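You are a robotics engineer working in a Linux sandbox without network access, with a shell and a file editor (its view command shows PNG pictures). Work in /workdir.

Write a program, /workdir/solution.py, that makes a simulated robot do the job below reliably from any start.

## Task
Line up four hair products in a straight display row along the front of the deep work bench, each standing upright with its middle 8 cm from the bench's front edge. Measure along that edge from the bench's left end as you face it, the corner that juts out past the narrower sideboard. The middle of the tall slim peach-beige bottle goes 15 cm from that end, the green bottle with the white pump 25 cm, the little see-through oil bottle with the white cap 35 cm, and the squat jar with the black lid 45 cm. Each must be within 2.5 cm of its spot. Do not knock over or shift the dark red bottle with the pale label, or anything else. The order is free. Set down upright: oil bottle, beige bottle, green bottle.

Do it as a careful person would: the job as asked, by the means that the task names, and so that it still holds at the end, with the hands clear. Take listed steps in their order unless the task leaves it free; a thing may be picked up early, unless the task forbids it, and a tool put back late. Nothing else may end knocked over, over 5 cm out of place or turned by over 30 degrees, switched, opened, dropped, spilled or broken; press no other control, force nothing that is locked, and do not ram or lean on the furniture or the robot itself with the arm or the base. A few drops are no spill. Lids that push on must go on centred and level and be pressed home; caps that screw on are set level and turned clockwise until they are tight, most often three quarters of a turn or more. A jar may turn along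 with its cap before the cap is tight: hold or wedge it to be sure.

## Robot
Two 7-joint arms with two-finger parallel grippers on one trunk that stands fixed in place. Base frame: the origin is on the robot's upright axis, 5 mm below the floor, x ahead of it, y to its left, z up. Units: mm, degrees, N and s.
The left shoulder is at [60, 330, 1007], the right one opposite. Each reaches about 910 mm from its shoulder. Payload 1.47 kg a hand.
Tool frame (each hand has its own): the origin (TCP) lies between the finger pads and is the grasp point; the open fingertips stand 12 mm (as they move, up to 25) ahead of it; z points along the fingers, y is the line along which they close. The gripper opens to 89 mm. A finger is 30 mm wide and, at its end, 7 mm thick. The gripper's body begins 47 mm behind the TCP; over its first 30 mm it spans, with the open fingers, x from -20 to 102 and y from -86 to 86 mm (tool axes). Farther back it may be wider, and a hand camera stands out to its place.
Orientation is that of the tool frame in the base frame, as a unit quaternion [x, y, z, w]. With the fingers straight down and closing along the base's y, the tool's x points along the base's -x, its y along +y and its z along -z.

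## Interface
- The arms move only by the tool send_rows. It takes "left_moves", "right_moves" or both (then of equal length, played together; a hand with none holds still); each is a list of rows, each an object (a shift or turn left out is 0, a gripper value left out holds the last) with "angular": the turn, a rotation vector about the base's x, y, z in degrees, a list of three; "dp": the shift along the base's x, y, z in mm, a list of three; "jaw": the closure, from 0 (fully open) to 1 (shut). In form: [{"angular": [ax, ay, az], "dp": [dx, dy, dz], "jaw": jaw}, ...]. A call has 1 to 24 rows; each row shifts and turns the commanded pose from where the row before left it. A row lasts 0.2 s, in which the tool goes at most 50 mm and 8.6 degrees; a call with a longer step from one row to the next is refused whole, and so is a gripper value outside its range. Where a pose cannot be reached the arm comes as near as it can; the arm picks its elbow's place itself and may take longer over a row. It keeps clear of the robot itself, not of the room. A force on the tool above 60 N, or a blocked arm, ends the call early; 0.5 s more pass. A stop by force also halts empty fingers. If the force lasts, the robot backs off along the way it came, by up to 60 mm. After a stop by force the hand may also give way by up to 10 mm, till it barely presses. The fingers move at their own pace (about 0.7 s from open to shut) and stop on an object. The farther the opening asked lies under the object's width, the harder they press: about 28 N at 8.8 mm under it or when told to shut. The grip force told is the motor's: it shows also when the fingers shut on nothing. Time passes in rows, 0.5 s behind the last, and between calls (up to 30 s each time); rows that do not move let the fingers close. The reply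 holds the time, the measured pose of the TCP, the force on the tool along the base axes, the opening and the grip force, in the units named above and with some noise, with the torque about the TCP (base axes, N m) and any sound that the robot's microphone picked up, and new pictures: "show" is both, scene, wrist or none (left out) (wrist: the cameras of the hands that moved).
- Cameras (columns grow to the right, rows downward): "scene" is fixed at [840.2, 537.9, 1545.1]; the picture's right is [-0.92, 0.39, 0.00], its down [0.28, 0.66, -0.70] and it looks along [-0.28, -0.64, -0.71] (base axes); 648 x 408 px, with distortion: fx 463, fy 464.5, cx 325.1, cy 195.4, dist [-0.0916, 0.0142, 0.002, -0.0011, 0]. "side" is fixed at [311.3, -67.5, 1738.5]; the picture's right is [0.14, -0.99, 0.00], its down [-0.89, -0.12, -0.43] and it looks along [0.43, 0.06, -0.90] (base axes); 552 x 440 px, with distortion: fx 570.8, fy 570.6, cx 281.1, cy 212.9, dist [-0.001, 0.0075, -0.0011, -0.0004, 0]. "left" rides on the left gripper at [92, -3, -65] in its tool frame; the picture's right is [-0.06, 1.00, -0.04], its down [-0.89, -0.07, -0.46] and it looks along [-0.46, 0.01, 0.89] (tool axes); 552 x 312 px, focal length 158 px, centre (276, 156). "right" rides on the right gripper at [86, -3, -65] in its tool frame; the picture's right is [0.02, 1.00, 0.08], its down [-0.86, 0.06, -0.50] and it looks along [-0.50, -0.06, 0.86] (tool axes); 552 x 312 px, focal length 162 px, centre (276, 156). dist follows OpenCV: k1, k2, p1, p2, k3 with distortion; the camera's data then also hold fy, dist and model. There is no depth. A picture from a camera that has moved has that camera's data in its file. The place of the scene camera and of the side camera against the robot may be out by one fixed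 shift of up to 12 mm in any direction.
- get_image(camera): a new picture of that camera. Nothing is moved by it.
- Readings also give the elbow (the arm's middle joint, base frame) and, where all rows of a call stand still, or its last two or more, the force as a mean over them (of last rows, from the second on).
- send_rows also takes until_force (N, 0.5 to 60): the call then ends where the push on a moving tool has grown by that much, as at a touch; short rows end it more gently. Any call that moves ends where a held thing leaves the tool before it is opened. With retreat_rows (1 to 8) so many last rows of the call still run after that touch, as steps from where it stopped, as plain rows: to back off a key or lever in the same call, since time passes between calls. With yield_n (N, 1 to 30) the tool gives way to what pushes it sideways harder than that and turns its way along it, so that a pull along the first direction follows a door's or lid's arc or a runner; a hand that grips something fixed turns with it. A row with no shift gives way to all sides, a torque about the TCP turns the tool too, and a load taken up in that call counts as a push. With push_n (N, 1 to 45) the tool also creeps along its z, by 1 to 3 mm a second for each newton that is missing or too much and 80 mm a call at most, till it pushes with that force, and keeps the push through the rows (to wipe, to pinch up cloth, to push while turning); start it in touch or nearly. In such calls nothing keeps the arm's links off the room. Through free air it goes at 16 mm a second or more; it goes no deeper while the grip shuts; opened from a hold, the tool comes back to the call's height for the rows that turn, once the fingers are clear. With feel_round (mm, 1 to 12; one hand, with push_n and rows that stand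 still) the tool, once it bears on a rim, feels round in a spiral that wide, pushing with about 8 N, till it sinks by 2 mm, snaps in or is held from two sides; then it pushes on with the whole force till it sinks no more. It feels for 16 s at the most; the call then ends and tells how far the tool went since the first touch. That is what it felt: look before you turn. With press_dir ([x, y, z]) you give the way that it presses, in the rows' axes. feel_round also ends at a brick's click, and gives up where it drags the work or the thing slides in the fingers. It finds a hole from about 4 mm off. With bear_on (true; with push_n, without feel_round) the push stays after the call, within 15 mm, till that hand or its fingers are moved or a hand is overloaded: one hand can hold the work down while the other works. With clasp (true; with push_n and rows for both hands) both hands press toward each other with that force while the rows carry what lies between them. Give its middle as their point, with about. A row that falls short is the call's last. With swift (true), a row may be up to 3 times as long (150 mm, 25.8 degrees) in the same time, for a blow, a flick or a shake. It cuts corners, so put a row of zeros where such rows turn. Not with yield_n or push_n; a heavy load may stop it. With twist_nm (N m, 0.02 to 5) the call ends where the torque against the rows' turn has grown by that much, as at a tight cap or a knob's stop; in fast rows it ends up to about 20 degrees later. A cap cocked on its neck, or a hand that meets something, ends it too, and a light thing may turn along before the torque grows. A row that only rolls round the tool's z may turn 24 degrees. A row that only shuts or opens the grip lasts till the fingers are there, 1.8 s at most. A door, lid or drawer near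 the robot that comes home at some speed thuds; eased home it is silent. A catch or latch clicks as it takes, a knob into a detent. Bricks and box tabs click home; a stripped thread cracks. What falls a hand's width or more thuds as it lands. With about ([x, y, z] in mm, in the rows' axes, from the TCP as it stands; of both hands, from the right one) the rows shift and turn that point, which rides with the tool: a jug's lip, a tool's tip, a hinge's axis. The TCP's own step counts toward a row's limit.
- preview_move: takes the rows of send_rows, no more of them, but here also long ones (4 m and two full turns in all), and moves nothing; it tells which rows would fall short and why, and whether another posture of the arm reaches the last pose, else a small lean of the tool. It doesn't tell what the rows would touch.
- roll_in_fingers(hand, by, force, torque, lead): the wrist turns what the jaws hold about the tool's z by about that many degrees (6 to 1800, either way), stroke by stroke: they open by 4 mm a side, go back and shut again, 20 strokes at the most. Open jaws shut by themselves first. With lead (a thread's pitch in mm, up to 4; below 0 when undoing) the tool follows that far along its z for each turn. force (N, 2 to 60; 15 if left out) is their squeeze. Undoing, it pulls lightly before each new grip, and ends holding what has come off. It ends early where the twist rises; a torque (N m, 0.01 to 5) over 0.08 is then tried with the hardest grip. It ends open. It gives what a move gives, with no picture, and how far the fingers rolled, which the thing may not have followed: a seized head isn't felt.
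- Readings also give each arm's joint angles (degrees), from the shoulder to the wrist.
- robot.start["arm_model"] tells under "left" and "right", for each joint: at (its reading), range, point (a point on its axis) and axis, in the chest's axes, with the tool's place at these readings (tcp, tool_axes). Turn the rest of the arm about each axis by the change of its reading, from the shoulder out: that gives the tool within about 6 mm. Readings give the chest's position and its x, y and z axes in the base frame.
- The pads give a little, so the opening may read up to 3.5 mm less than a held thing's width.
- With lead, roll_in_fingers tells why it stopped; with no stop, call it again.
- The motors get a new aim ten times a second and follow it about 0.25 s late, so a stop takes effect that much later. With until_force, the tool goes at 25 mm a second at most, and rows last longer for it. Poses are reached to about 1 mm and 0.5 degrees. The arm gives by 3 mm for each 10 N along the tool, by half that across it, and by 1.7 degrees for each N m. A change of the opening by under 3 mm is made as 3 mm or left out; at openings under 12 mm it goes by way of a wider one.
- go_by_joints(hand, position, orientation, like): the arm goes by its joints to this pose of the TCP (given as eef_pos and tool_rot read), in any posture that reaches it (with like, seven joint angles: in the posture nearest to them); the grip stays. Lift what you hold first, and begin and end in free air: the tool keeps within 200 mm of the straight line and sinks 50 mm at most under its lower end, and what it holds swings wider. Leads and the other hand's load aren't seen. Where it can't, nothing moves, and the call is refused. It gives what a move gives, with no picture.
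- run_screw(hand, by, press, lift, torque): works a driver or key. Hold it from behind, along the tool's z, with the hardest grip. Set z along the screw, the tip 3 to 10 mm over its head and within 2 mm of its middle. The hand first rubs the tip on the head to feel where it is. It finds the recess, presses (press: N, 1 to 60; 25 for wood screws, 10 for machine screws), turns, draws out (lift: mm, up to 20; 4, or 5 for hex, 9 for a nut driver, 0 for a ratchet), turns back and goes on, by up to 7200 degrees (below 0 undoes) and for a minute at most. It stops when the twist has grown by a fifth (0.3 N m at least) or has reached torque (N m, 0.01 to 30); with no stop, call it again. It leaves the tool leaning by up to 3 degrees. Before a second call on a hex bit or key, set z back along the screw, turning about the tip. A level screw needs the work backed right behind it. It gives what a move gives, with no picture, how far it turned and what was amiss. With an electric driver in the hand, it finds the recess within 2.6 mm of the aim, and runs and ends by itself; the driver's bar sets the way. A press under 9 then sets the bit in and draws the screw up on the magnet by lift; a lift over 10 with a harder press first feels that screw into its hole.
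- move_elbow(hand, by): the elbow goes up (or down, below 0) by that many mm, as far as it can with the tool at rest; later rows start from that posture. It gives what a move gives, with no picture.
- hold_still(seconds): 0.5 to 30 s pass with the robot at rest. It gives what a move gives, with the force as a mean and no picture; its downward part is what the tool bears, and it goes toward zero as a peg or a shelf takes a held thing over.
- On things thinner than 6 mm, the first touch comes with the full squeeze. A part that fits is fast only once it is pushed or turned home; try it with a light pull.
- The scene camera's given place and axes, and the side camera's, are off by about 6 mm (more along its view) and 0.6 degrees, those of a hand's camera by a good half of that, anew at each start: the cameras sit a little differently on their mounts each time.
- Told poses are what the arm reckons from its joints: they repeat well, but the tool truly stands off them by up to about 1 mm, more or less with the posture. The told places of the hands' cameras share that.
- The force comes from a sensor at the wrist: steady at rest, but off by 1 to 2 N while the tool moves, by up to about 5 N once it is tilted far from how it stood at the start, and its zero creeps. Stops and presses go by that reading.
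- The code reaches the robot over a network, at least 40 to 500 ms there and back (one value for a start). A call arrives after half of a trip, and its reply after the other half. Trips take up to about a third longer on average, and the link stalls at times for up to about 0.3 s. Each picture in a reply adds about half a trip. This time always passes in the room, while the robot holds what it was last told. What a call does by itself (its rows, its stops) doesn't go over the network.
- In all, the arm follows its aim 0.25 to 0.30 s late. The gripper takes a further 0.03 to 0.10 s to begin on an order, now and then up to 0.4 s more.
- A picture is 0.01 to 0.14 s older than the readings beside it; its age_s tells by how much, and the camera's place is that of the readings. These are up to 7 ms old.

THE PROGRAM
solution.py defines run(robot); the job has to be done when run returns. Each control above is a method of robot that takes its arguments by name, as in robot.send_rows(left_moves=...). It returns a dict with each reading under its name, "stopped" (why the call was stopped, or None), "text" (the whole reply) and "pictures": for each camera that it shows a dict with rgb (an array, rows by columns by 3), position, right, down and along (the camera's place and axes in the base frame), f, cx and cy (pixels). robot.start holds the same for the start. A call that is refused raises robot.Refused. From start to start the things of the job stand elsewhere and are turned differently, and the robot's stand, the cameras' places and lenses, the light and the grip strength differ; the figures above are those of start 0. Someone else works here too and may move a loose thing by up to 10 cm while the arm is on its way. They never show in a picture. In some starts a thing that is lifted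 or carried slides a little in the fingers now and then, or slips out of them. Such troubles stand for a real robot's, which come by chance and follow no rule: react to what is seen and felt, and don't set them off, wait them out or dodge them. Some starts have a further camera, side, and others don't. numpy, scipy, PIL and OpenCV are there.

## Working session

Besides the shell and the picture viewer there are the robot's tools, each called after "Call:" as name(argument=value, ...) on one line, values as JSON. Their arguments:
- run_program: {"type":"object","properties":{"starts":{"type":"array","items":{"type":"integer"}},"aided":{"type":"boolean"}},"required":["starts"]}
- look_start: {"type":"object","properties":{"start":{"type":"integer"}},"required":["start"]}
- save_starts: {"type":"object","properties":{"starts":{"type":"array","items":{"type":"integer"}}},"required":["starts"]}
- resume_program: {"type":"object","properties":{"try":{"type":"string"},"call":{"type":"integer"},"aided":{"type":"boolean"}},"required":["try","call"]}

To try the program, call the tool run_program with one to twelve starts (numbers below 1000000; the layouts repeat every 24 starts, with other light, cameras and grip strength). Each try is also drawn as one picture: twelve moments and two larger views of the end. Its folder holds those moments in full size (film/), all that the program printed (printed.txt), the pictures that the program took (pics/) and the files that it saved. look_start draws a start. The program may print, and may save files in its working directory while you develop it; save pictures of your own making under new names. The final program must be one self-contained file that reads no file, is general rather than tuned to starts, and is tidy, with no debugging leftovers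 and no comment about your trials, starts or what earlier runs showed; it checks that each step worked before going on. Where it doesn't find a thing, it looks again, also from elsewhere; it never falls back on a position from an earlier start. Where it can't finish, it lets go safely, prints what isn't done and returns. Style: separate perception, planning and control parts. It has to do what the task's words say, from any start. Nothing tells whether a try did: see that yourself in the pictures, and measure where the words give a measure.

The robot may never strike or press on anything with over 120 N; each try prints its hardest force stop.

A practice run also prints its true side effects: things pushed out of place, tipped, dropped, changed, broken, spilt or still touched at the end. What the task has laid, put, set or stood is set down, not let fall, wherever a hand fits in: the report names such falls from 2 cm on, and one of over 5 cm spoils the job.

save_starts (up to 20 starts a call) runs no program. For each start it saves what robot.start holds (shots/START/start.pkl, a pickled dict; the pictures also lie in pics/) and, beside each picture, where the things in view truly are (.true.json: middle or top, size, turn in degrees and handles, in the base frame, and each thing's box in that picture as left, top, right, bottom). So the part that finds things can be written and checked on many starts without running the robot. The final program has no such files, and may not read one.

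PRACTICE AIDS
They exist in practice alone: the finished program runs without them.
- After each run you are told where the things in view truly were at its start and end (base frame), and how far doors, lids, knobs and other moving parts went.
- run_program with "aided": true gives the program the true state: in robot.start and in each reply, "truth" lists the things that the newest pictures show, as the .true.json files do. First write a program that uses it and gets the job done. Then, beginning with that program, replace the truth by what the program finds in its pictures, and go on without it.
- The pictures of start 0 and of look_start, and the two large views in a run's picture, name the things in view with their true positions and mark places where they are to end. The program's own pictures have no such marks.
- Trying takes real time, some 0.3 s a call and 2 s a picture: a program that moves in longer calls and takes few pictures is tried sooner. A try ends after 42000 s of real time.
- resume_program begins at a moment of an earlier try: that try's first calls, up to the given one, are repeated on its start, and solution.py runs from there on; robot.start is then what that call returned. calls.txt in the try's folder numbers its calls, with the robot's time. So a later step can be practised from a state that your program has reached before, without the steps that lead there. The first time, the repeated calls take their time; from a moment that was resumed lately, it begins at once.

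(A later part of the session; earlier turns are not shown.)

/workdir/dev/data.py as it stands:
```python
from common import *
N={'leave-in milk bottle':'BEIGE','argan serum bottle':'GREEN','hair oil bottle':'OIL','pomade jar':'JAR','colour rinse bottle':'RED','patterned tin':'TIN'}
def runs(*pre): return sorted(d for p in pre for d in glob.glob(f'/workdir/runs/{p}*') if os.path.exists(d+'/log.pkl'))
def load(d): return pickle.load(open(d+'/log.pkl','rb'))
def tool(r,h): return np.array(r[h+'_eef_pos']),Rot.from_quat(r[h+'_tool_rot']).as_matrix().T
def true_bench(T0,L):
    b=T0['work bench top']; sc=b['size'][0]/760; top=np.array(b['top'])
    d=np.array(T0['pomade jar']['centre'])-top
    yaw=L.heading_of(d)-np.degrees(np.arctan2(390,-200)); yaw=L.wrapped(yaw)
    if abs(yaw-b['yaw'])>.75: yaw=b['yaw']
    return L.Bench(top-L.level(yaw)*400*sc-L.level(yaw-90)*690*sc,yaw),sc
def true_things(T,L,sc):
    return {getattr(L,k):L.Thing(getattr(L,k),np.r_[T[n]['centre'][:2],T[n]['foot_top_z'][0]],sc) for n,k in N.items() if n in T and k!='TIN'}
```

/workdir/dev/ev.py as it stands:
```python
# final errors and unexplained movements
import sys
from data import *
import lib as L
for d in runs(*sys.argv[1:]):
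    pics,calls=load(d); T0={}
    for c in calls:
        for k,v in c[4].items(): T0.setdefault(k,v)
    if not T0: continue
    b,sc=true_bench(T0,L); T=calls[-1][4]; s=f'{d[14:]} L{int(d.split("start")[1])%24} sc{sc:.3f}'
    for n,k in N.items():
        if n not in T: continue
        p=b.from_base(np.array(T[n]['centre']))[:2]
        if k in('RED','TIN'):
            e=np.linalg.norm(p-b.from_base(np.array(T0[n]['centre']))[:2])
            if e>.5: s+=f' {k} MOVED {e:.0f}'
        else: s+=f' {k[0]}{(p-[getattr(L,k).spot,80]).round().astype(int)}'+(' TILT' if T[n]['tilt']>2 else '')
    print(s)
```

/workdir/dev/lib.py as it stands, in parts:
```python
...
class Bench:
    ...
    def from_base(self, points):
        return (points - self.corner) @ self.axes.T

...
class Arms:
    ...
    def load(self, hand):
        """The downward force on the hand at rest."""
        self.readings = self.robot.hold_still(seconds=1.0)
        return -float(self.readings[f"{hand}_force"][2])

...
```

Call:
run_program(starts=[1200,1202,1203,1205,1207,1209,1210,1211,1212,1213,1216,1218], aided=true)

```text
start 1200: the program ran to its end; ended at 314 s after 181 calls; force stops 0; side effects: none; picture: runs/015_start1200/film.png
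truly, at the start (base frame, mm): pomade jar middle [808.0, -1.0, 850.0], turned -3.0 degrees; work bench top top [984.0, -402.0, 820.0], turned -3.0 degrees; hair oil bottle middle [821.0, -263.0, 868.0], turned 2.0 degrees; leave-in milk bottle middle [760.0, -113.0, 910.0], turned 173.0 degrees; argan serum bottle middle [733.0, 254.0, 909.0], turned -176.0 degrees; colour rinse bottle middle [706.0, -268.0, 894.0], turned 83.0 degrees; colour rinse bottle cap middle [706.0, -268.0, 961.0], turned 83.0 degrees; leave-in milk bottle cap middle [760.0, -113.0, 986.0], turned 173.0 degrees; argan serum pump middle [733.0, 260.0, 1018.0], slid to -0.0 (shut 0.0, open 13.0); hair oil bottle cap middle [821.0, -263.0, 911.0], turned 2.0 degrees; pomade jar lid middle [808.0, -1.0, 876.0], turned -3.0 degrees
truly, at the end (base frame, mm): pomade jar middle [679.0, -147.0, 850.0], turned -9.0 degrees; work bench top top [984.0, -402.0, 820.0], turned -3.0 degrees; hair oil bottle middle [683.0, -47.0, 868.0], turned 2.0 degrees; leave-in milk bottle middle [695.0, 154.0, 910.0], turned -128.0 degrees; argan serum bottle middle [690.0, 54.0, 909.0], turned 172.0 degrees; colour rinse bottle middle [706.0, -268.0, 894.0], turned 83.0 degrees; colour rinse bottle cap middle [706.0, -268.0, 961.0], turned 83.0 degrees; leave-in milk bottle cap middle [695.0, 154.0, 986.0], turned -128.0 degrees
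truly, parts that move: argan serum pump slides from 0 (shut) to 13 (open) mm: -0 at the start, -0 to -0 on the way, -0 at the end; tenth roller clip jaw turns from 0 (shut) to 30 (open) degrees: -0 at the start, -0 to -0 on the way, -0 at the end; wig turns from 0 (shut) to 360 (open) degrees: -0 at the start, -0 to -0 on the way, -0 at the end; thirteenth roller clip jaw turns from 0 (shut) to 30 (open) degrees: -0 at the start, -0 to -0 on the way, -0 at the end
bei l20 -24>18 c2; jar r35 24>18 c0; gre l30 -6>-18 c1; bei l30 -30>-12 c1; oil r66c 24>24 c15; The oil bottle has slid in the fingers; taking it anew.
Done: the beige bottle stands 1 mm from its spot.
Done: the green bottle stands 0 mm from its spot.
Done: the oil bottle stands 1 mm from its spot.
Done: the jar stands 1 mm from its spot.
548s

start 1202: the program ran to its end; ended at 378 s after 184 calls; force stops 0; side effects: none; picture: runs/015_start1202/film.png
truly, at the start (base frame, mm): pomade jar middle [764.0, -63.0, 854.0], turned -6.0 degrees; work bench top top [923.0, -472.0, 824.0], turned -6.0 degrees; hair oil bottle middle [646.0, -467.0, 872.0], turned 126.0 degrees; leave-in milk bottle middle [660.0, 28.0, 914.0], turned -4.0 degrees; argan serum bottle middle [803.0, 199.0, 913.0], turned -172.0 degrees; colour rinse bottle middle [656.0, -278.0, 898.0], turned -8.0 degrees; colour rinse bottle cap middle [656.0, -278.0, 964.0], turned -8.0 degrees; leave-in milk bottle cap middle [660.0, 28.0, 989.0], turned -4.0 degrees; hair oil bottle cap middle [646.0, -467.0, 914.0], turned 126.0 degrees; pomade jar lid middle [764.0, -63.0, 880.0], turned -6.0 degrees
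truly, at the end (base frame, mm): pomade jar middle [631.0, -201.0, 854.0], turned -42.0 degrees; work bench top top [923.0, -472.0, 824.0], turned -6.0 degrees; hair oil bottle middle [637.0, -101.0, 872.0], turned 148.0 degrees; leave-in milk bottle middle [664.0, 99.0, 914.0], turned 32.0 degrees; argan serum bottle middle [656.0, -1.0, 913.0], turned 171.0 degrees; colour rinse bottle middle [656.0, -278.0, 898.0], turned -8.0 degrees; colour rinse bottle cap middle [656.0, -278.0, 964.0], turned -8.0 degrees; leave-in milk bottle cap middle [664.0, 98.0, 989.0], turned 32.0 degrees
truly, parts that move: argan serum pump slides from 0 (shut) to 13 (open) mm: -0 at the start, -0 to -0 on the way, -0 at the end; wig turns from 0 (shut) to 360 (open) degrees: -0 at the start, -0 to -0 on the way, -0 at the end; thirteenth roller clip jaw turns from 0 (shut) to 30 (open) degrees: -0 at the start, -0 to -0 on the way, -0 at the end; fourth sectioning clip jaw turns from 0 (shut) to 27 (open) degrees: -0 at the start, -0 to -0 on the way, -0 at the end
bei r40 36>36 c0; jar l35 6>-30 c2; oil r80c 0>24 c13; The oil bottle has slid in the fingers; taking it anew.
gre l30 -6>-24 c1; bei l40 -54>-18 c2; Done: the beige bottle stands 1 mm from its spot.
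Done: the green bottle stands 4 mm from its spot.
Done: the oil bottle stands 2 mm from its spot.
Done: the jar stands 1 mm from its spot.
634s

start 1203: the program did not end by itself; ended at 245 s after 145 calls; force stops 0; side effects: none; picture: runs/015_start1203/film.png
truly, at the start (base frame, mm): pomade jar middle [798.0, 25.0, 833.0], turned -3.0 degrees; work bench top top [977.0, -367.0, 803.0], turned -3.0 degrees; hair oil bottle middle [758.0, -301.0, 851.0], turned -1.0 degrees; leave-in milk bottle middle [681.0, 88.0, 892.0], turned -135.0 degrees; argan serum bottle middle [822.0, 118.0, 891.0], turned 169.0 degrees; colour rinse bottle middle [663.0, -286.0, 876.0], turned -127.0 degrees; colour rinse bottle cap middle [663.0, -286.0, 942.0], turned -127.0 degrees; leave-in milk bottle cap middle [681.0, 88.0, 966.0], turned -135.0 degrees; hair oil bottle cap middle [758.0, -301.0, 892.0], turned -1.0 degrees; pomade jar lid middle [798.0, 25.0, 859.0], turned -3.0 degrees
truly, at the end (base frame, mm): pomade jar middle [675.0, -125.0, 833.0], turned -8.0 degrees; work bench top top [977.0, -367.0, 803.0], turned -3.0 degrees; hair oil bottle middle [681.0, -25.0, 851.0], turned 11.0 degrees; leave-in milk bottle middle [689.0, 175.0, 892.0], turned -127.0 degrees; argan serum bottle middle [685.0, 74.0, 891.0], turned 167.0 degrees; colour rinse bottle middle [663.0, -286.0, 876.0], turned -127.0 degrees; colour rinse bottle cap middle [663.0, -286.0, 942.0], turned -127.0 degrees; leave-in milk bottle cap middle [689.0, 175.0, 966.0], turned -127.0 degrees
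truly, parts that move: argan serum pump slides from 0 (shut) to 13 (open) mm: -0 at the start, -0 to -0 on the way, -0 at the end; wig turns from 0 (shut) to 360 (open) degrees: 0 at the start, 0 to 0 on the way, 0 at the end; bench first drawer slides from 0 (shut) to 364 (open) mm: 0 at the start, 0 to 0 on the way, 0 at the end
bei r40 36>42 c0; jar r35 30>24 c0; oil r66c 18>30 c15; gre r30 42>36 c3;

start 1205: the program ran to its end; ended at 319 s after 174 calls; force stops 0; side effects: none; picture: runs/015_start1205/film.png
truly, at the start (base frame, mm): pomade jar middle [769.0, 3.0, 842.0], turned -2.0 degrees; work bench top top [957.0, -393.0, 812.0], turned -2.0 degrees; hair oil bottle middle [907.0, -267.0, 860.0], turned 83.0 degrees; leave-in milk bottle middle [664.0, 14.0, 902.0], turned -5.0 degrees; argan serum bottle middle [608.0, 250.0, 901.0], turned 42.0 degrees; colour rinse bottle middle [654.0, -310.0, 886.0], turned 65.0 degrees; argan serum pump middle [612.0, 245.0, 1010.0], slid to -0.0 (shut 0.0, open 13.0); leave-in milk bottle cap middle [664.0, 14.0, 977.0], turned -5.0 degrees; colour rinse bottle cap middle [654.0, -310.0, 952.0], turned 65.0 degrees
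truly, at the end (base frame, mm): pomade jar middle [647.0, -145.0, 842.0], turned -32.0 degrees; work bench top top [957.0, -393.0, 812.0], turned -2.0 degrees; hair oil bottle middle [649.0, -46.0, 860.0], turned 137.0 degrees; leave-in milk bottle middle [654.0, 157.0, 902.0], turned 21.0 degrees; argan serum bottle middle [654.0, 54.0, 901.0], turned 28.0 degrees; colour rinse bottle middle [654.0, -310.0, 886.0], turned 65.0 degrees; colour rinse bottle cap middle [654.0, -310.0, 952.0], turned 65.0 degrees; leave-in milk bottle cap middle [654.0, 157.0, 977.0], turned 21.0 degrees
truly, parts that move: argan serum pump slides from 0 (shut) to 13 (open) mm: -0 at the start, -0 to -0 on the way, -0 at the end; wig turns from 0 (shut) to 360 (open) degrees: -0 at the start, -0 to -0 on the way, -0 at the end; bench first drawer slides from 0 (shut) to 370 (open) mm: 0 at the start, 0 to 0 on the way, 0 at the end
bei r20 30>36 c1; oil r30 -30>24 c5; jar r58 54>24 c3; gre r30 48>36 c1; bei l30 -30>-12 c1; Done: the beige bottle stands 2 mm from its spot.
Done: the green bottle stands 2 mm from its spot.
Done: the oil bottle stands 1 mm from its spot.
Done: the jar stands 1 mm from its spot.
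544s

start 1207: the program did not end by itself; ended at 200 s after 110 calls; force stops 0; side effects: the hand isn't clear of olive oil; picture: runs/015_start1207/film.png
truly, at the start (base frame, mm): pomade jar middle [759.0, 31.0, 827.0], turned -2.0 degrees; work bench top top [944.0, -358.0, 797.0], turned -2.0 degrees; hair oil bottle middle [655.0, -345.0, 844.0], turned -139.0 degrees; leave-in milk bottle middle [673.0, 69.0, 886.0], turned 96.0 degrees; argan serum bottle middle [796.0, 269.0, 885.0], turned 5.0 degrees; colour rinse bottle middle [614.0, -278.0, 870.0], turned 5.0 degrees; leave-in milk bottle cap middle [673.0, 69.0, 960.0], turned 96.0 degrees; colour rinse bottle cap middle [614.0, -278.0, 935.0], turned 5.0 degrees; argan serum pump middle [797.0, 263.0, 992.0], slid to -0.0 (shut 0.0, open 13.0); pomade jar lid middle [759.0, 31.0, 852.0], turned -2.0 degrees; hair oil bottle cap middle [655.0, -345.0, 886.0], turned -139.0 degrees
truly, at the end (base frame, mm): pomade jar middle [639.0, -119.0, 827.0], turned -12.0 degrees; work bench top top [944.0, -358.0, 797.0], turned -2.0 degrees; hair oil bottle middle [712.0, -274.0, 844.0], turned -123.0 degrees; leave-in milk bottle middle [770.0, 166.0, 886.0], turned 96.0 degrees; argan serum bottle middle [796.0, 269.0, 885.0], turned 5.0 degrees; colour rinse bottle middle [614.0, -278.0, 870.0], turned 5.0 degrees; hair oil bottle cap middle [712.0, -274.0, 886.0], turned -123.0 degrees; colour rinse bottle cap middle [614.0, -278.0, 935.0], turned 5.0 degrees; rat-tail comb middle [790.0, -356.0, 799.0], turned 85.0 degrees; pomade jar lid middle [639.0, -119.0, 852.0], turned -12.0 degrees; patterned tin middle [661.0, -486.0, 869.0], turned 70.0 degrees; small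 hair roller middle [901.0, -154.0, 819.0], turned 107.0 degrees; left nape hair section middle [879.0, -336.0, 1064.0], its own corners [[876.0, -363.0, 1173.0], [895.0, -316.0, 1173.0], [888.0, -312.0, 954.0], [871.0, -360.0, 953.0]], 8% lying open; right nape hair section middle [878.0, -395.0, 1064.0], its own corners [[892.0, -417.0, 1173.0], [876.0, -369.0, 1173.0], [871.0, -371.0, 953.0], [884.0, -420.0, 954.0]], 7% lying open; left back hair section middle [918.0, -293.0, 1064.0], its own corners [[899.0, -311.0, 1173.0], [944.0, -287.0, 1173.0], [940.0, -280.0, 954.0], [896.0, -305.0, 954.0]], 7% lying open; centre crown hair section middle [876.0, -366.0, 1095.0], its own corners [[911.0, -389.0, 1213.0], [912.0, -346.0, 1213.0], [871.0, -343.0, 964.0], [870.0, -387.0, 964.0]], 19% lying open
truly, parts that move: argan serum pump slides from 0 (shut) to 13 (open) mm: -0 at the start, -0 to -0 on the way, -0 at the end; tenth roller clip jaw turns from 0 (shut) to 30 (open) degrees: -0 at the start, -0 to -0 on the way, -0 at the end; thirteenth roller clip jaw turns from 0 (shut) to 30 (open) degrees: -0 at the start, -0 to -0 on the way, -0 at the end; seventh roller clip jaw turns from 0 (shut) to 30 (open) degrees: -0 at the start, -0 to -0 on the way, -0 at the end; fifth roller clip jaw turns from 0 (shut) to 30 (open) degrees: -0 at the start, -0 to -0 on the way, -0 at the end
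bei l20 -18>-12 c0; jar r45 30>18 c0; oil r80c -36>24 c13; The oil bottle has slid in the fingers; taking it anew.
The oil bottle has slid in the fingers; taking it anew.
The oil bottle has slid in the fingers; taking it anew.

start 1209: the program ran to its end; ended at 321 s after 189 calls; force stops 0; side effects: none; picture: runs/015_start1209/film.png
truly, at the start (base frame, mm): pomade jar middle [755.0, -47.0, 852.0], turned -4.0 degrees; work bench top top [925.0, -451.0, 822.0], turned -4.0 degrees; hair oil bottle middle [759.0, -321.0, 870.0], turned 147.0 degrees; leave-in milk bottle middle [624.0, 12.0, 912.0], turned 146.0 degrees; argan serum bottle middle [816.0, 212.0, 911.0], turned -92.0 degrees; colour rinse bottle middle [656.0, -296.0, 896.0], turned 179.0 degrees; leave-in milk bottle cap middle [624.0, 12.0, 987.0], turned 146.0 degrees; colour rinse bottle cap middle [656.0, -296.0, 962.0], turned 179.0 degrees; patterned tin middle [600.0, -502.0, 894.0], turned 129.0 degrees; hair oil bottle cap middle [759.0, -321.0, 912.0], turned 147.0 degrees
truly, at the end (base frame, mm): pomade jar middle [626.0, -190.0, 852.0], turned -10.0 degrees; work bench top top [925.0, -451.0, 822.0], turned -4.0 degrees; hair oil bottle middle [638.0, -90.0, 870.0], turned 150.0 degrees; leave-in milk bottle middle [648.0, 110.0, 912.0], turned 158.0 degrees; argan serum bottle middle [642.0, 8.0, 911.0], turned -110.0 degrees; colour rinse bottle middle [656.0, -296.0, 896.0], turned 179.0 degrees; colour rinse bottle cap middle [656.0, -296.0, 962.0], turned 179.0 degrees; leave-in milk bottle cap middle [648.0, 110.0, 987.0], turned 158.0 degrees
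truly, parts that move: argan serum pump slides from 0 (shut) to 13 (open) mm: -0 at the start, -0 to -0 on the way, -0 at the end; wig turns from 0 (shut) to 360 (open) degrees: -0 at the start, -0 to -0 on the way, -0 at the end; fourth sectioning clip jaw turns from 0 (shut) to 27 (open) degrees: -0 at the start, -0 to -0 on the way, -0 at the end
bei r30 36>36 c0; jar r35 24>18 c0; oil r66c 18>24 c9; The oil bottle has slid in the fingers; taking it anew.
The oil bottle has slid in the fingers; taking it anew.
gre l30 -6>-24 c1; bei l30 -30>-18 c1; Done: the beige bottle stands 2 mm from its spot.
Done: the green bottle stands 3 mm from its spot.
Done: the oil bottle stands 6 mm from its spot.
Done: the jar stands 1 mm from its spot.
572s

start 1210: the program ran to its end; ended at 319 s after 186 calls; force stops 0; side effects: none; picture: runs/015_start1210/film.png
truly, at the start (base frame, mm): pomade jar middle [768.0, -75.0, 843.0], turned -7.0 degrees; work bench top top [919.0, -486.0, 813.0], turned -7.0 degrees; hair oil bottle middle [633.0, -413.0, 861.0], turned 54.0 degrees; leave-in milk bottle middle [680.0, -18.0, 903.0], turned -14.0 degrees; argan serum bottle middle [861.0, 158.0, 902.0], turned -90.0 degrees; colour rinse bottle middle [557.0, -423.0, 887.0], turned 4.0 degrees; leave-in milk bottle cap middle [680.0, -18.0, 978.0], turned -14.0 degrees; colour rinse bottle cap middle [557.0, -423.0, 953.0], turned 4.0 degrees; hair oil bottle cap middle [633.0, -413.0, 903.0], turned 54.0 degrees
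truly, at the end (base frame, mm): pomade jar middle [631.0, -213.0, 843.0], turned -13.0 degrees; work bench top top [919.0, -486.0, 813.0], turned -7.0 degrees; hair oil bottle middle [642.0, -114.0, 861.0], turned 85.0 degrees; leave-in milk bottle middle [670.0, 84.0, 903.0], turned 16.0 degrees; argan serum bottle middle [658.0, -15.0, 902.0], turned -102.0 degrees; colour rinse bottle middle [557.0, -423.0, 887.0], turned 4.0 degrees; colour rinse bottle cap middle [557.0, -423.0, 953.0], turned 4.0 degrees
truly, parts that move: argan serum pump slides from 0 (shut) to 13 (open) mm: -0 at the start, -0 to -0 on the way, -0 at the end; wig turns from 0 (shut) to 360 (open) degrees: -0 at the start, -0 to -0 on the way, -0 at the end; bench first drawer slides from 0 (shut) to 370 (open) mm: 0 at the start, 0 to 0 on the way, 0 at the end
bei r40 36>36 c0; jar r45 24>18 c0; oil r80c -6>24 c10; The oil bottle has slid in the fingers; taking it anew.
The oil bottle has slid in the fingers; taking it anew.
gre l30 -12>-24 c1; bei l20 -48>-18 c2; Done: the beige bottle stands 3 mm from its spot.
Done: the green bottle stands 2 mm from its spot.
Done: the oil bottle stands 2 mm from its spot.
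Done: the jar stands 2 mm from its spot.
571s

start 1211: the program ran to its end; ended at 296 s after 143 calls; force stops 0; side effects: none; picture: runs/015_start1211/film.png
truly, at the start (base frame, mm): pomade jar middle [536.0, -579.0, 851.0], turned -47.0 degrees; work bench top top [388.0, -991.0, 821.0], turned -47.0 degrees; hair oil bottle middle [348.0, -703.0, 869.0], turned 170.0 degrees; leave-in milk bottle middle [519.0, -453.0, 911.0], turned -142.0 degrees; argan serum bottle middle [693.0, -480.0, 910.0], turned 75.0 degrees; colour rinse bottle middle [250.0, -725.0, 895.0], turned -173.0 degrees; leave-in milk bottle cap middle [519.0, -453.0, 987.0], turned -142.0 degrees; pomade jar lid middle [536.0, -579.0, 877.0], turned -47.0 degrees; argan serum pump middle [699.0, -482.0, 1019.0], slid to -0.0 (shut 0.0, open 13.0); hair oil bottle cap middle [348.0, -703.0, 912.0], turned 170.0 degrees; colour rinse bottle cap middle [250.0, -725.0, 962.0], turned -173.0 degrees; small hair roller middle [636.0, -601.0, 843.0], turned -36.0 degrees; large hair roller middle [605.0, -707.0, 850.0], turned 6.0 degrees
truly, at the end (base frame, mm): pomade jar middle [341.0, -594.0, 851.0], turned -46.0 degrees; work bench top top [388.0, -991.0, 821.0], turned -47.0 degrees; hair oil bottle middle [415.0, -524.0, 869.0], turned 176.0 degrees; leave-in milk bottle middle [562.0, -389.0, 911.0], turned -129.0 degrees; argan serum bottle middle [491.0, -456.0, 910.0], turned 75.0 degrees; colour rinse bottle middle [250.0, -725.0, 895.0], turned -173.0 degrees; argan serum pump middle [497.0, -457.0, 1019.0], slid to -0.0 (shut 0.0, open 13.0); leave-in milk bottle cap middle [562.0, -389.0, 987.0], turned -129.0 degrees; hair oil bottle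 cap middle [415.0, -524.0, 912.0], turned 176.0 degrees
truly, parts that move: argan serum pump slides from 0 (shut) to 13 (open) mm: -0 at the start, -0 to -0 on the way, -0 at the end; wig turns from 0 (shut) to 360 (open) degrees: -0 at the start, -0 to -0 on the way, -0 at the end; bench first drawer slides from 0 (shut) to 370 (open) mm: 0 at the start, 0 to 0 on the way, 0 at the end
bei r50 30>42 c0; oil r88 12>18 c1; jar r72 18>18 c1; gre r30 66>66 c5; Done: the beige bottle stands 1 mm from its spot.
Done: the green bottle stands 2 mm from its spot.
Done: the oil bottle stands 3 mm from its spot.
Done: the jar stands 4 mm from its spot.
445s

start 1212: the program ran to its end; ended at 296 s after 175 calls; force stops 0; side effects: none; picture: runs/015_start1212/film.png
truly, at the start (base frame, mm): pomade jar middle [621.0, -433.0, 834.0], turned -40.0 degrees; work bench top top [526.0, -854.0, 805.0], turned -40.0 degrees; hair oil bottle middle [469.0, -636.0, 852.0], turned -18.0 degrees; leave-in milk bottle middle [534.0, -497.0, 893.0], turned -132.0 degrees; argan serum bottle middle [714.0, -249.0, 892.0], turned 72.0 degrees; colour rinse bottle middle [367.0, -518.0, 878.0], turned -76.0 degrees; colour rinse bottle cap middle [367.0, -518.0, 943.0], turned -76.0 degrees; leave-in milk bottle cap middle [534.0, -497.0, 968.0], turned -132.0 degrees; hair oil bottle cap middle [469.0, -636.0, 894.0], turned -18.0 degrees; left nape hair section middle [488.0, -796.0, 1072.0], its own corners [[469.0, -815.0, 1181.0], [513.0, -790.0, 1181.0], [510.0, -782.0, 962.0], [467.0, -810.0, 961.0]], 8% lying open; left crown hair section middle [542.0, -789.0, 1103.0], its own corners [[516.0, -821.0, 1222.0], [558.0, -827.0, 1222.0], [564.0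, -786.0, 971.0], [521.0, -780.0, 971.0]], 20% lying open; left back hair section middle [545.0, -786.0, 1072.0], its own corners [[519.0, -789.0, 1181.0], [569.0, -797.0, 1181.0], [570.0, -790.0, 961.0], [520.0, -782.0, 962.0]], 8% lying open; centre crown hair section middle [467.0, -817.0, 1103.0], its own corners [[481.0, -857.0, 1222.0], [509.0, -824.0, 1222.0], [477.0, -797.0, 972.0], [450.0, -830.0, 972.0]], 19% lying open; right nape hair section middle [450.0, -842.0, 1072.0], its own corners [[448.0, -868.0, 1181.0], [465.0, -820.0, 1181.0], [460.0, -818.0, 961.0], [440.0, -865.0, 962.0]], 7% lying open; pomade jar lid middle [621.0, -433.0, 860.0], turned -40.0 degrees; left side hair section middle [596.0, -815.0, 1072.0], its own corners [[574.0, -800.0, 1181.0], [607.0, -839.0, 1181.0], [611.0, -836.0, 961.0], [580.0, -795.0, 962.0]], 7% lying open
truly, at the end (base frame, mm): pomade jar middle [432.0, -478.0, 834.0], turned -118.0 degrees; work bench top top [526.0, -854.0, 805.0], turned -40.0 degrees; hair oil bottle middle [493.0, -404.0, 852.0], turned 13.0 degrees; leave-in milk bottle middle [624.0, -251.0, 893.0], turned -126.0 degrees; argan serum bottle middle [562.0, -329.0, 892.0], turned 29.0 degrees; colour rinse bottle middle [367.0, -518.0, 878.0], turned -76.0 degrees; argan serum pump middle [565.0, -334.0, 1000.0], slid to -0.0 (shut 0.0, open 13.0); colour rinse bottle cap middle [367.0, -518.0, 943.0], turned -76.0 degrees; leave-in milk bottle cap middle [624.0, -251.0, 968.0], turned -126.0 degrees; hair oil bottle cap middle [493.0, -404.0, 894.0], turned 13.0 degrees; pomade jar lid middle [432.0, -478.0, 860.0], turned -118.0 degrees
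truly, parts that move: wig turns from 0 (shut) to 360 (open) degrees: -0 at the start, -0 to -0 on the way, -0 at the end; argan serum pump slides from 0 (shut) to 13 (open) mm: -0 at the start, -0 to -0 on the way, -0 at the end
bei r50 24>36 c2; jar r72 12>-66 c10; oil r88 12>42 c1; gre r30 96>54 c5; bei l20 0>-6 c0; Done: the beige bottle stands 3 mm from its spot.
Done: the green bottle stands 4 mm from its spot.
Done: the oil bottle stands 3 mm from its spot.
Done: the jar stands 2 mm from its spot.
537s

start 1213: the program ran to its end; ended at 336 s after 202 calls; force stops 0; side effects: none; picture: runs/015_start1213/film.png
truly, at the start (base frame, mm): pomade jar middle [600.0, -461.0, 854.0], turned -39.0 degrees; work bench top top [510.0, -890.0, 824.0], turned -39.0 degrees; hair oil bottle middle [376.0, -661.0, 872.0], turned 70.0 degrees; leave-in milk bottle middle [700.0, -369.0, 914.0], turned 73.0 degrees; argan serum bottle middle [759.0, -268.0, 913.0], turned -8.0 degrees; colour rinse bottle middle [322.0, -602.0, 898.0], turned -31.0 degrees; colour rinse bottle cap middle [322.0, -602.0, 964.0], turned -31.0 degrees; hair oil bottle cap middle [376.0, -661.0, 914.0], turned 70.0 degrees; left nape hair section middle [471.0, -832.0, 1096.0], its own corners [[452.0, -852.0, 1207.0], [496.0, -825.0, 1207.0], [493.0, -817.0, 983.0], [450.0, -846.0, 983.0]], 8% lying open; centre crown hair section middle [450.0, -854.0, 1127.0], its own corners [[464.0, -894.0, 1248.0], [492.0, -860.0, 1248.0], [460.0, -833.0, 993.0], [432.0, -867.0, 993.0]], 19% lying open; left crown hair section middle [526.0, -824.0, 1126.0], its own corners [[499.0, -857.0, 1248.0], [543.0, -863.0, 1248.0], [549.0, -821.0, 993.0], [506.0, -816.0,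 993.0]], 20% lying open; left back hair section middle [529.0, -821.0, 1096.0], its own corners [[502.0, -824.0, 1207.0], [553.0, -832.0, 1207.0], [555.0, -825.0, 983.0], [504.0, -818.0, 983.0]], 7% lying open; pomade jar lid middle [600.0, -461.0, 880.0], turned -39.0 degrees; right nape hair section middle [433.0, -879.0, 1096.0], its own corners [[431.0, -906.0, 1207.0], [448.0, -856.0, 1207.0], [443.0, -855.0, 983.0], [423.0, -903.0, 983.0]], 7% lying open; patterned tin middle [244.0, -782.0, 892.0], turned -125.0 degrees; small hair roller middle [560.0, -638.0, 846.0], turned 50.0 degrees
truly, at the end (base frame, mm): pomade jar middle [412.0, -503.0, 854.0], turned 36.0 degrees; work bench top top [510.0, -890.0, 824.0], turned -39.0 degrees; hair oil bottle middle [474.0, -425.0, 872.0], turned 61.0 degrees; leave-in milk bottle middle [601.0, -271.0, 914.0], turned 78.0 degrees; argan serum bottle middle [540.0, -347.0, 913.0], turned -42.0 degrees; colour rinse bottle middle [322.0, -602.0, 898.0], turned -31.0 degrees; argan serum pump middle [536.0, -352.0, 1022.0], slid to -0.0 (shut 0.0, open 13.0); leave-in milk bottle cap middle [601.0, -271.0, 989.0], turned 78.0 degrees; hair oil bottle cap middle [474.0, -425.0, 914.0], turned 61.0 degrees; colour rinse bottle cap middle [322.0, -602.0, 964.0], turned -31.0 degrees; pomade jar lid middle [412.0, -503.0, 880.0], turned 41.0 degrees
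truly, parts that move: argan serum pump slides from 0 (shut) to 13 (open) mm: -0 at the start, -0 to -0 on the way, -0 at the end; wig turns from 0 (shut) to 360 (open) degrees: -0 at the start, -0 to -0 on the way, -0 at the end; tenth roller clip jaw turns from 0 (shut) to 30 (open) degrees: -0 at the start, -0 to -0 on the way, -0 at the end; bench first drawer slides from 0 (shut) to 370 (open) mm: 0 at the start, 0 to 0 on the way, 0 at the end; thirteenth roller clip jaw turns from 0 (shut) to 30 (open) degrees: -0 at the start, -0 to -0 on the way, -0 at the end
bei r50 36>42 c0; The beige bottle has slid in the fingers; taking it anew.
oil r88 30>24 c7; The oil bottle has slid in the fingers; taking it anew.
jar r88 6>30 c3; Looking again: the right hand did not arrive (out of reach).
jar r72 -36>30 c7; The jar has slid in the fingers; taking it anew.
gre r30 96>60 c6; Done: the beige bottle stands 2 mm from its spot.
Done: the green bottle stands 1 mm from its spot.
Done: the oil bottle stands 2 mm from its spot.
Done: the jar stands 2 mm from its spot.
517s

start 1216: the program ran to its end; ended at 381 s after 191 calls; force stops 0; side effects: none; picture: runs/015_start1216/film.png
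truly, at the start (base frame, mm): pomade jar middle [795.0, 18.0, 850.0], turned -1.0 degrees; work bench top top [985.0, -377.0, 820.0], turned -1.0 degrees; hair oil bottle middle [750.0, -328.0, 868.0], turned -33.0 degrees; leave-in milk bottle middle [811.0, -180.0, 910.0], turned -121.0 degrees; argan serum bottle middle [763.0, 197.0, 909.0], turned -81.0 degrees; colour rinse bottle middle [614.0, -221.0, 894.0], turned -94.0 degrees; colour rinse bottle cap middle [614.0, -221.0, 961.0], turned -94.0 degrees; argan serum pump middle [757.0, 196.0, 1018.0], slid to -0.0 (shut 0.0, open 13.0); hair oil bottle cap middle [750.0, -328.0, 911.0], turned -33.0 degrees; leave-in milk bottle cap middle [811.0, -180.0, 986.0], turned -121.0 degrees; pomade jar lid middle [795.0, 18.0, 876.0], turned -1.0 degrees
truly, at the end (base frame, mm): pomade jar middle [675.0, -130.0, 850.0], turned -23.0 degrees; work bench top top [985.0, -377.0, 820.0], turned -1.0 degrees; hair oil bottle middle [676.0, -28.0, 868.0], turned -9.0 degrees; leave-in milk bottle middle [679.0, 173.0, 910.0], turned -117.0 degrees; argan serum bottle middle [680.0, 73.0, 909.0], turned -99.0 degrees; colour rinse bottle middle [614.0, -221.0, 894.0], turned -94.0 degrees; colour rinse bottle cap middle [614.0, -221.0, 961.0], turned -94.0 degrees; leave-in milk bottle cap middle [679.0, 173.0, 986.0], turned -117.0 degrees
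truly, parts that move: argan serum pump slides from 0 (shut) to 13 (open) mm: -0 at the start, -0 to -0 on the way, -0 at the end; wig turns from 0 (shut) to 360 (open) degrees: -0 at the start, -0 to -0 on the way, -0 at the end; bench first drawer slides from 0 (shut) to 370 (open) mm: 0 at the start, 0 to 0 on the way, 0 at the end
bei r40 36>48 c3; jar l35 -18>-36 c0; gre r20 54>36 c2; bei l50 -6>-12 c0; The beige bottle has slid in the fingers; taking it anew.
oil r66 6>30 c1; Done: the beige bottle stands 3 mm from its spot.
Done: the green bottle stands 2 mm from its spot.
Done: the oil bottle stands 2 mm from its spot.
Done: the jar stands 4 mm from its spot.
594s

start 1218: the program ran to its end; ended at 331 s after 181 calls; force stops 0; side effects: none; picture: runs/015_start1218/film.png
truly, at the start (base frame, mm): pomade jar middle [795.0, 70.0, 842.0], turned 0.0 degrees; work bench top top [995.0, -320.0, 812.0], turned 0.0 degrees; hair oil bottle middle [781.0, -226.0, 860.0], turned -63.0 degrees; leave-in milk bottle middle [778.0, -74.0, 902.0], turned 150.0 degrees; argan serum bottle middle [788.0, 321.0, 901.0], turned -115.0 degrees; colour rinse bottle middle [682.0, -228.0, 886.0], turned -109.0 degrees; colour rinse bottle cap middle [682.0, -228.0, 953.0], turned -109.0 degrees; argan serum pump middle [782.0, 324.0, 1010.0], slid to -0.0 (shut 0.0, open 13.0); leave-in milk bottle cap middle [778.0, -74.0, 978.0], turned 150.0 degrees
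truly, at the end (base frame, mm): pomade jar middle [676.0, -77.0, 842.0], turned -12.0 degrees; work bench top top [995.0, -320.0, 812.0], turned 0.0 degrees; hair oil bottle middle [675.0, 20.0, 860.0], turned -68.0 degrees; leave-in milk bottle middle [678.0, 224.0, 902.0], turned 168.0 degrees; argan serum bottle middle [678.0, 123.0, 901.0], turned -127.0 degrees; colour rinse bottle middle [682.0, -228.0, 886.0], turned -109.0 degrees; leave-in milk bottle cap middle [678.0, 224.0, 978.0], turned 168.0 degrees; argan serum pump middle [673.0, 127.0, 1010.0], slid to -0.0 (shut 0.0, open 13.0); colour rinse bottle cap middle [682.0, -228.0, 953.0], turned -109.0 degrees
truly, parts that move: argan serum pump slides from 0 (shut) to 13 (open) mm: -0 at the start, -0 to -0 on the way, -0 at the end; fourth sectioning clip jaw turns from 0 (shut) to 27 (open) degrees: -0 at the start, -0 to -0 on the way, -0 at the end; wig turns from 0 (shut) to 360 (open) degrees: -0 at the start, -0 to -0 on the way, -0 at the end
jar l45 -18>-30 c0; gre l30 0>-18 c1; bei r30 18>36 c2; gre r30 30>36 c0; oil r66c 30>24 c15; Done: the beige bottle stands 4 mm from its spot.
Done: the green bottle stands 3 mm from its spot.
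Done: the oil bottle stands 2 mm from its spot.
Done: the jar stands 4 mm from its spot.
496s
```

```bash
cd /workdir; for s in 1203 1207; do ls -la runs/015_start$s; cat runs/015_start$s/printed.txt | tail -8; echo; tail -5 runs/015_start$s/calls.txt | cut -c1-250; done; cd dev; python ev.py 015; free -m; df -h /workdir | tail -1; du -sh /workdir/runs; cat /sys/fs/cgroup/memory.max /sys/fs/cgroup/memory.events /sys/fs/cgroup/memory.peak 2>/dev/null
```

```text
total 1732
drwxr-xr-x  4 agent agent    4096 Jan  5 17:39 .
drwxr-xr-x 39 agent agent    4096 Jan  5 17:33 ..
-rw-r--r--  1 agent agent    3114 Jan  1  1970 calls.txt
drwxr-xr-x  2 agent agent    4096 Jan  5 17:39 film
-rw-r--r--  1 agent agent 1682807 Jan  1  1970 film.png
drwxr-xr-x  2 agent agent    4096 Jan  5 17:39 pics
-rw-r--r--  1 agent agent      74 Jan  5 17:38 printed.txt
-rw-r--r--  1 agent agent   62211 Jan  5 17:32 solution.py
bei r40 36>42 c0; jar r35 30>24 c0; oil r66c 18>30 c15; gre r30 42>36 c3; 
141 240.9 s go_by_joints
142 240.9 s get_image
143 244.3 s go_by_joints
144 244.4 s get_image
145 244.7 s get_image
total 1820
drwxr-xr-x  4 agent agent    4096 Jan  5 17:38 .
drwxr-xr-x 39 agent agent    4096 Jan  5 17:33 ..
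-rw-r--r--  1 agent agent    2323 Jan  1  1970 calls.txt
drwxr-xr-x  2 agent agent    4096 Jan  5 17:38 film
-rw-r--r--  1 agent agent 1773249 Jan  1  1970 film.png
drwxr-xr-x  2 agent agent    4096 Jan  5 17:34 pics
-rw-r--r--  1 agent agent     227 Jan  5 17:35 printed.txt
-rw-r--r--  1 agent agent   62211 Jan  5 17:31 solution.py
bei l20 -18>-12 c0; jar r45 30>18 c0; oil r80c -36>24 c13; The oil bottle has slid in the fingers; taking it anew.
The oil bottle has slid in the fingers; taking it anew.
The oil bottle has slid in the fingers; taking it anew.

106 192.3 s hold_still
107 194.2 s send_rows
108 196.1 s send_rows
109 198.1 s send_rows
110 200.3 s hold_still
015_start1200 L0 sc1.000 B[ 2 -2] G[ 3 -1] O[ 4 -2] J[4 0]
015_start1202 L2 sc1.000 B[-1  4] G[-1  6] O[ 0 -3] J[0 2]
015_start1205 L5 sc1.000 B[0 0] G[2 3] O[3 2] J[2 3]
015_start1209 L9 sc1.000 B[2 1] G[4 3] O[2 7] J[2 2]
015_start1210 L10 sc1.000 B[4 4] G[4 4] O[4 0] J[4 1]
015_start1211 L11 sc1.000 B[ 2 -1] G[-1  0] O[ 1 -3] J[ 3 -2]
015_start1212 L12 sc0.984 B[3 2] G[3 5] O[5 0] J[1 1]
015_start1213 L13 sc1.000 B[2 1] G[-1  2] O[ 1 -1] J[1 0]
015_start1216 L16 sc1.000 B[-2  0] G[-2  4] O[-1  2] J[1 4]
015_start1218 L18 sc1.000 B[-4  3] G[-3  3] O[0 0] J[-3  1]
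               total        used        free      shared  buff/cache   available
Mem:            3983         403        3062          13         741        3579
Swap:              0           0           0
/dev/vda        252G  2.9G   79G   4% /
1.2G	/workdir/runs
```

```bash
cd /workdir/dev; cat > t16.py <<'E'
import sys
from data import *
import lib as L
NN={'beige':'leave-in milk bottle','green':'argan serum bottle','oil':'hair oil bottle','jar':'pomade jar'}
d=runs(sys.argv[1])[0]; P,C=load(d); b,sc=true_bench(C[0][4],L); key=sys.argv[2]; h=sys.argv[3]
for i,c in enumerate(C):
    if key in c[0] and c[0].split()[0] in ('held','left'):
        r=c[3]; t=c[4][NN[key]]
        print(i,c[1][:6],f"t{r['time']:.1f}",b.from_base(np.array(r[h+'_eef_pos'])),'F',np.array(r[h+'_force']).round(2).tolist(),'gap',r[h+'_finger_gap'],r[h+'_gripper_force'],c[2] or '',*((b.from_base(np.array(t['centre'])),t['tilt']) if c[1]=='get_image' else ()))
E
python t16.py 015_start1209 oil right;python t16.py 015_start1210 oil right
```

```text
85 hold_s t154.6 [573.9 219.5  99.5] F [-0.6, -0.4, 0.3] gap 49.9 0.0 
86 send_r t156.4 [574.  219.5  99.5] F [-0.6, -0.5, 0.3] gap 23.2 28.2 
87 send_r t157.9 [574.6 219.4 111.8] F [-0.4, -0.1, -0.6] gap 23.2 28.0 
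88 hold_s t159.5 [574.4 219.4 111.6] F [-0.3, 0.0, -0.6] gap 23.2 27.8 
89 send_r t161.7 [503.6 228.  112.5] F [-0.6, -0.5, -0.5] gap 23.2 28.0 
90 get_im t161.7 [503.6 228.  112.5] F [-0.6, -0.5, -0.5] gap 23.2 28.0  [500.7 237.3  48. ] 0
91 hold_s t163.7 [503.8 228.1 112.5] F [-0.8, -0.2, -0.2] gap 23.2 27.7 
92 send_r t165.6 [444.2 193.5 112.5] F [-0.5, -0.5, 0.1] gap 23.2 28.1 
93 get_im t165.6 [444.2 193.5 112.5] F [-0.5, -0.5, 0.1] gap 23.2 28.1  [440.3 201.6  48. ] 1
94 hold_s t167.6 [444.3 193.6 112.5] F [-0.6, -0.2, 0.2] gap 23.2 28.1 
95 send_r t169.1 [444.2 193.8 112.5] F [-0.2, 0.0, 0.0] gap 23.2 28.2 stopped in row 4 (right hand): the force on the tool changed by as much as was asked; the commanded pose now lies on the row's line, as far along as the tool got
96 send_r t170.9 [443.3 193.4 112.2] F [-0.5, 0.0, -0.3] gap 42.4 0.0 
97 send_r t172.4 [444.  193.1 100.1] F [-0.5, -0.2, 0.1] gap 42.4 0.1 
98 hold_s t174.0 [444.1 193.3 100.3] F [-0.2, -0.2, -0.1] gap 42.4 0.0 
99 send_r t176.1 [444.1 193.3 100.3] F [-0.4, -0.1, 0.1] gap 23.2 26.7 
100 send_r t177.5 [443.9 192.9 112.4] F [-0.3, 0.0, -0.5] gap 23.2 27.1 
101 hold_s t179.2 [443.9 192.8 112.2] F [-0.5, 0.1, -0.2] gap 23.2 27.1 
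102 send_r t182.3 [444.3 193.6 100.1] F [-0.4, 0.2, 0.0] gap 23.2 26.9 stopped in row 12 (right hand): the force on the tool changed by as much as was asked; the commanded pose now lies on the row's line, as far along as the tool got
103 send_r t184.0 [444.  193.3  99.8] F [-0.4, 0.0, -0.3] gap 41.9 0.1 
104 send_r t185.2 [444.1 193.5 101.1] F [-0.5, 0.0, -0.4] gap 41.9 0.1 
105 hold_s t186.9 [444.1 193.4 100.9] F [-0.5, -0.2, -0.3] gap 41.9 0.1 
106 send_r t188.7 [443.7 193.4 101. ] F [-0.6, -0.1, -0.3] gap 23.2 28.3 
107 send_r t190.8 [443.5 193.  113.2] F [-0.6, 0.1, -0.8] gap 23.2 27.6 
108 hold_s t193.3 [443.5 193.  113. ] F [-0.3, 0.1, -0.7] gap 23.2 28.2 
109 send_r t195.1 [387.9 153.3 112.1] F [-0.2, 0.0, -1.0] gap 23.2 27.2 
110 get_im t195.1 [387.9 153.3 112.1] F [-0.2, 0.0, -1.0] gap 23.2 27.2  [384.1 161.2  59. ] 1
111 hold_s t197.2 [387.7 153.1 111.7] F [-0.2, 0.1, -0.9] gap 23.2 28.5 
112 send_r t199.5 [354.4  77.9 113. ] F [-0.4, 0.4, -0.4] gap 23.2 27.8 
113 get_im t199.5 [354.4  77.9 113. ] F [-0.4, 0.4, -0.4] gap 23.2 27.8  [350.7  86.5  60. ] 1
114 send_r t202.9 [354.3  78.  100.9] F [-0.7, -0.1, 0.3] gap 23.2 28.1 stopped in row 12 (right hand): the force on the tool changed by as much as was asked; the commanded pose now lies on the row's line, as far along as the tool got
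115 send_r t204.8 [354.4  77.9 100.7] F [-0.5, -0.3, -0.1] gap 41.9 0.0 
116 send_r t207.0 [365.4  51.  164.1] F [-0.3, 0.2, -0.3] gap 41.9 0.1 
117 get_im t207.0 [365.4  51.  164.1] F [-0.3, 0.2, -0.3] gap 41.9 0.1  [351.7  86.6  48. ] 0
118 send_r t210.1 [375.2  30.7 324.8] F [-0.4, 0.2, 0.0] gap 41.9 0.0 
85 hold_s t156.5 [653.2 107.4 101.2] F [0.2, 0.1, -0.4] gap 50.0 0.0 
86 send_r t158.2 [653.2 107.4 101.2] F [0.2, 0.2, -0.4] gap 23.2 25.3 
87 send_r t159.6 [652.9 107.5 113.5] F [0.6, 0.0, -0.9] gap 23.2 25.6 
88 hold_s t161.2 [652.9 107.5 113.3] F [0.5, 0.0, -0.9] gap 23.2 25.3 
89 send_r t164.6 [565.3 171.8 113.3] F [-0.1, -0.2, -0.6] gap 23.2 25.8 
90 get_im t164.6 [565.3 171.8 113.3] F [-0.1, -0.2, -0.6] gap 23.2 25.8  [564.9 171.1  60. ] 0
91 hold_s t166.6 [565.6 171.5 113.1] F [-0.1, -0.3, -0.7] gap 23.2 26.1 
92 send_r t168.6 [482.7 175.8 114.3] F [0.3, -0.1, -0.6] gap 23.2 26.1 
93 get_im t168.6 [482.7 175.8 114.3] F [0.3, -0.1, -0.6] gap 23.2 26.1  [482.8 175.2  61. ] 0
94 hold_s t170.5 [483.1 175.7 114.3] F [0.4, -0.1, -0.6] gap 23.2 25.4 
95 send_r t173.5 [483.2 175.6 101.4] F [0.3, 0.0, 0.6] gap 23.2 25.9 stopped in row 12 (right hand): the force on the tool changed by as much as was asked; the commanded pose now lies on the row's line, as far along as the tool got
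96 send_r t175.3 [483.2 175.5 101.1] F [0.3, -0.2, 0.0] gap 42.4 0.0 
97 send_r t176.3 [483.2 175.4 101.1] F [0.0, 0.0, 0.0] gap 42.4 0.0 
98 hold_s t177.9 [483.1 175.4 101.1] F [0.0, 0.0, -0.1] gap 42.4 0.0 
99 send_r t179.5 [483.3 175.2 101.9] F [0.2, -0.2, -0.5] gap 23.6 26.3 
100 send_r t181.0 [483.4 175.3 114.2] F [0.1, -0.1, -0.8] gap 23.6 26.1 
101 hold_s t182.6 [483.4 175.3 113.7] F [-0.1, -0.1, -0.9] gap 23.6 26.0 
102 send_r t184.6 [402.4 153.3 113. ] F [0.0, -0.3, -0.3] gap 23.6 25.0 
103 get_im t184.6 [402.4 153.3 113. ] F [0.0, -0.3, -0.3] gap 23.6 25.0  [401.8 153.2  59. ] 1
104 hold_s t186.5 [402.6 153.5 112.9] F [-0.1, -0.3, -0.3] gap 23.6 26.7 
105 send_r t189.4 [402.9 153.9 101.9] F [0.1, 0.2, 0.2] gap 23.6 26.5 stopped in row 11 (right hand): the force on the tool changed by as much as was asked; the commanded pose now lies on the row's line, as far along as the tool got
106 send_r t191.3 [403.  153.9 101.7] F [0.3, 0.1, -0.4] gap 42.4 0.0 
107 send_r t192.3 [402.9 153.9 101.8] F [0.3, 0.2, -0.3] gap 42.4 0.0 
108 hold_s t193.9 [402.9 153.9 101.7] F [0.2, 0.2, -0.3] gap 42.4 0.1 
109 send_r t195.9 [402.5 153.7 101.8] F [0.0, -0.2, 0.1] gap 23.6 26.9 
110 send_r t197.3 [402.9 153.3 113.8] F [0.5, -0.4, -0.9] gap 23.6 27.2 
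111 hold_s t198.9 [403.  153.3 113.6] F [0.5, -0.4, -0.8] gap 23.6 27.1 
112 send_r t201.1 [354.7  79.5 113.7] F [-0.2, 0.0, -0.4] gap 23.6 26.4 
113 get_im t201.1 [354.7  79.5 113.7] F [-0.2, 0.0, -0.4] gap 23.6 26.4  [354.4  79.9  60. ] 0
114 send_r t204.5 [354.9  79.8 102. ] F [0.3, 0.0, 0.3] gap 23.6 27.0 stopped in row 12 (right hand): the force on the tool changed by as much as was asked; the commanded pose now lies on the row's line, as far along as the tool got
115 send_r t206.3 [354.9  79.7 101.8] F [0.1, -0.3, -0.1] gap 42.4 0.1 
116 send_r t208.6 [359.8  68.2 170.4] F [0.0, 0.0, -0.7] gap 42.4 0.0 
117 get_im t208.6 [359.8  68.2 170.4] F [0.0, 0.0, -0.7] gap 42.4 0.0  [354.4  79.9  48. ] 0
118 send_r t211.6 [364.7  59.7 326.3] F [0.3, 0.0, -0.5] gap 42.4 0.0 
```

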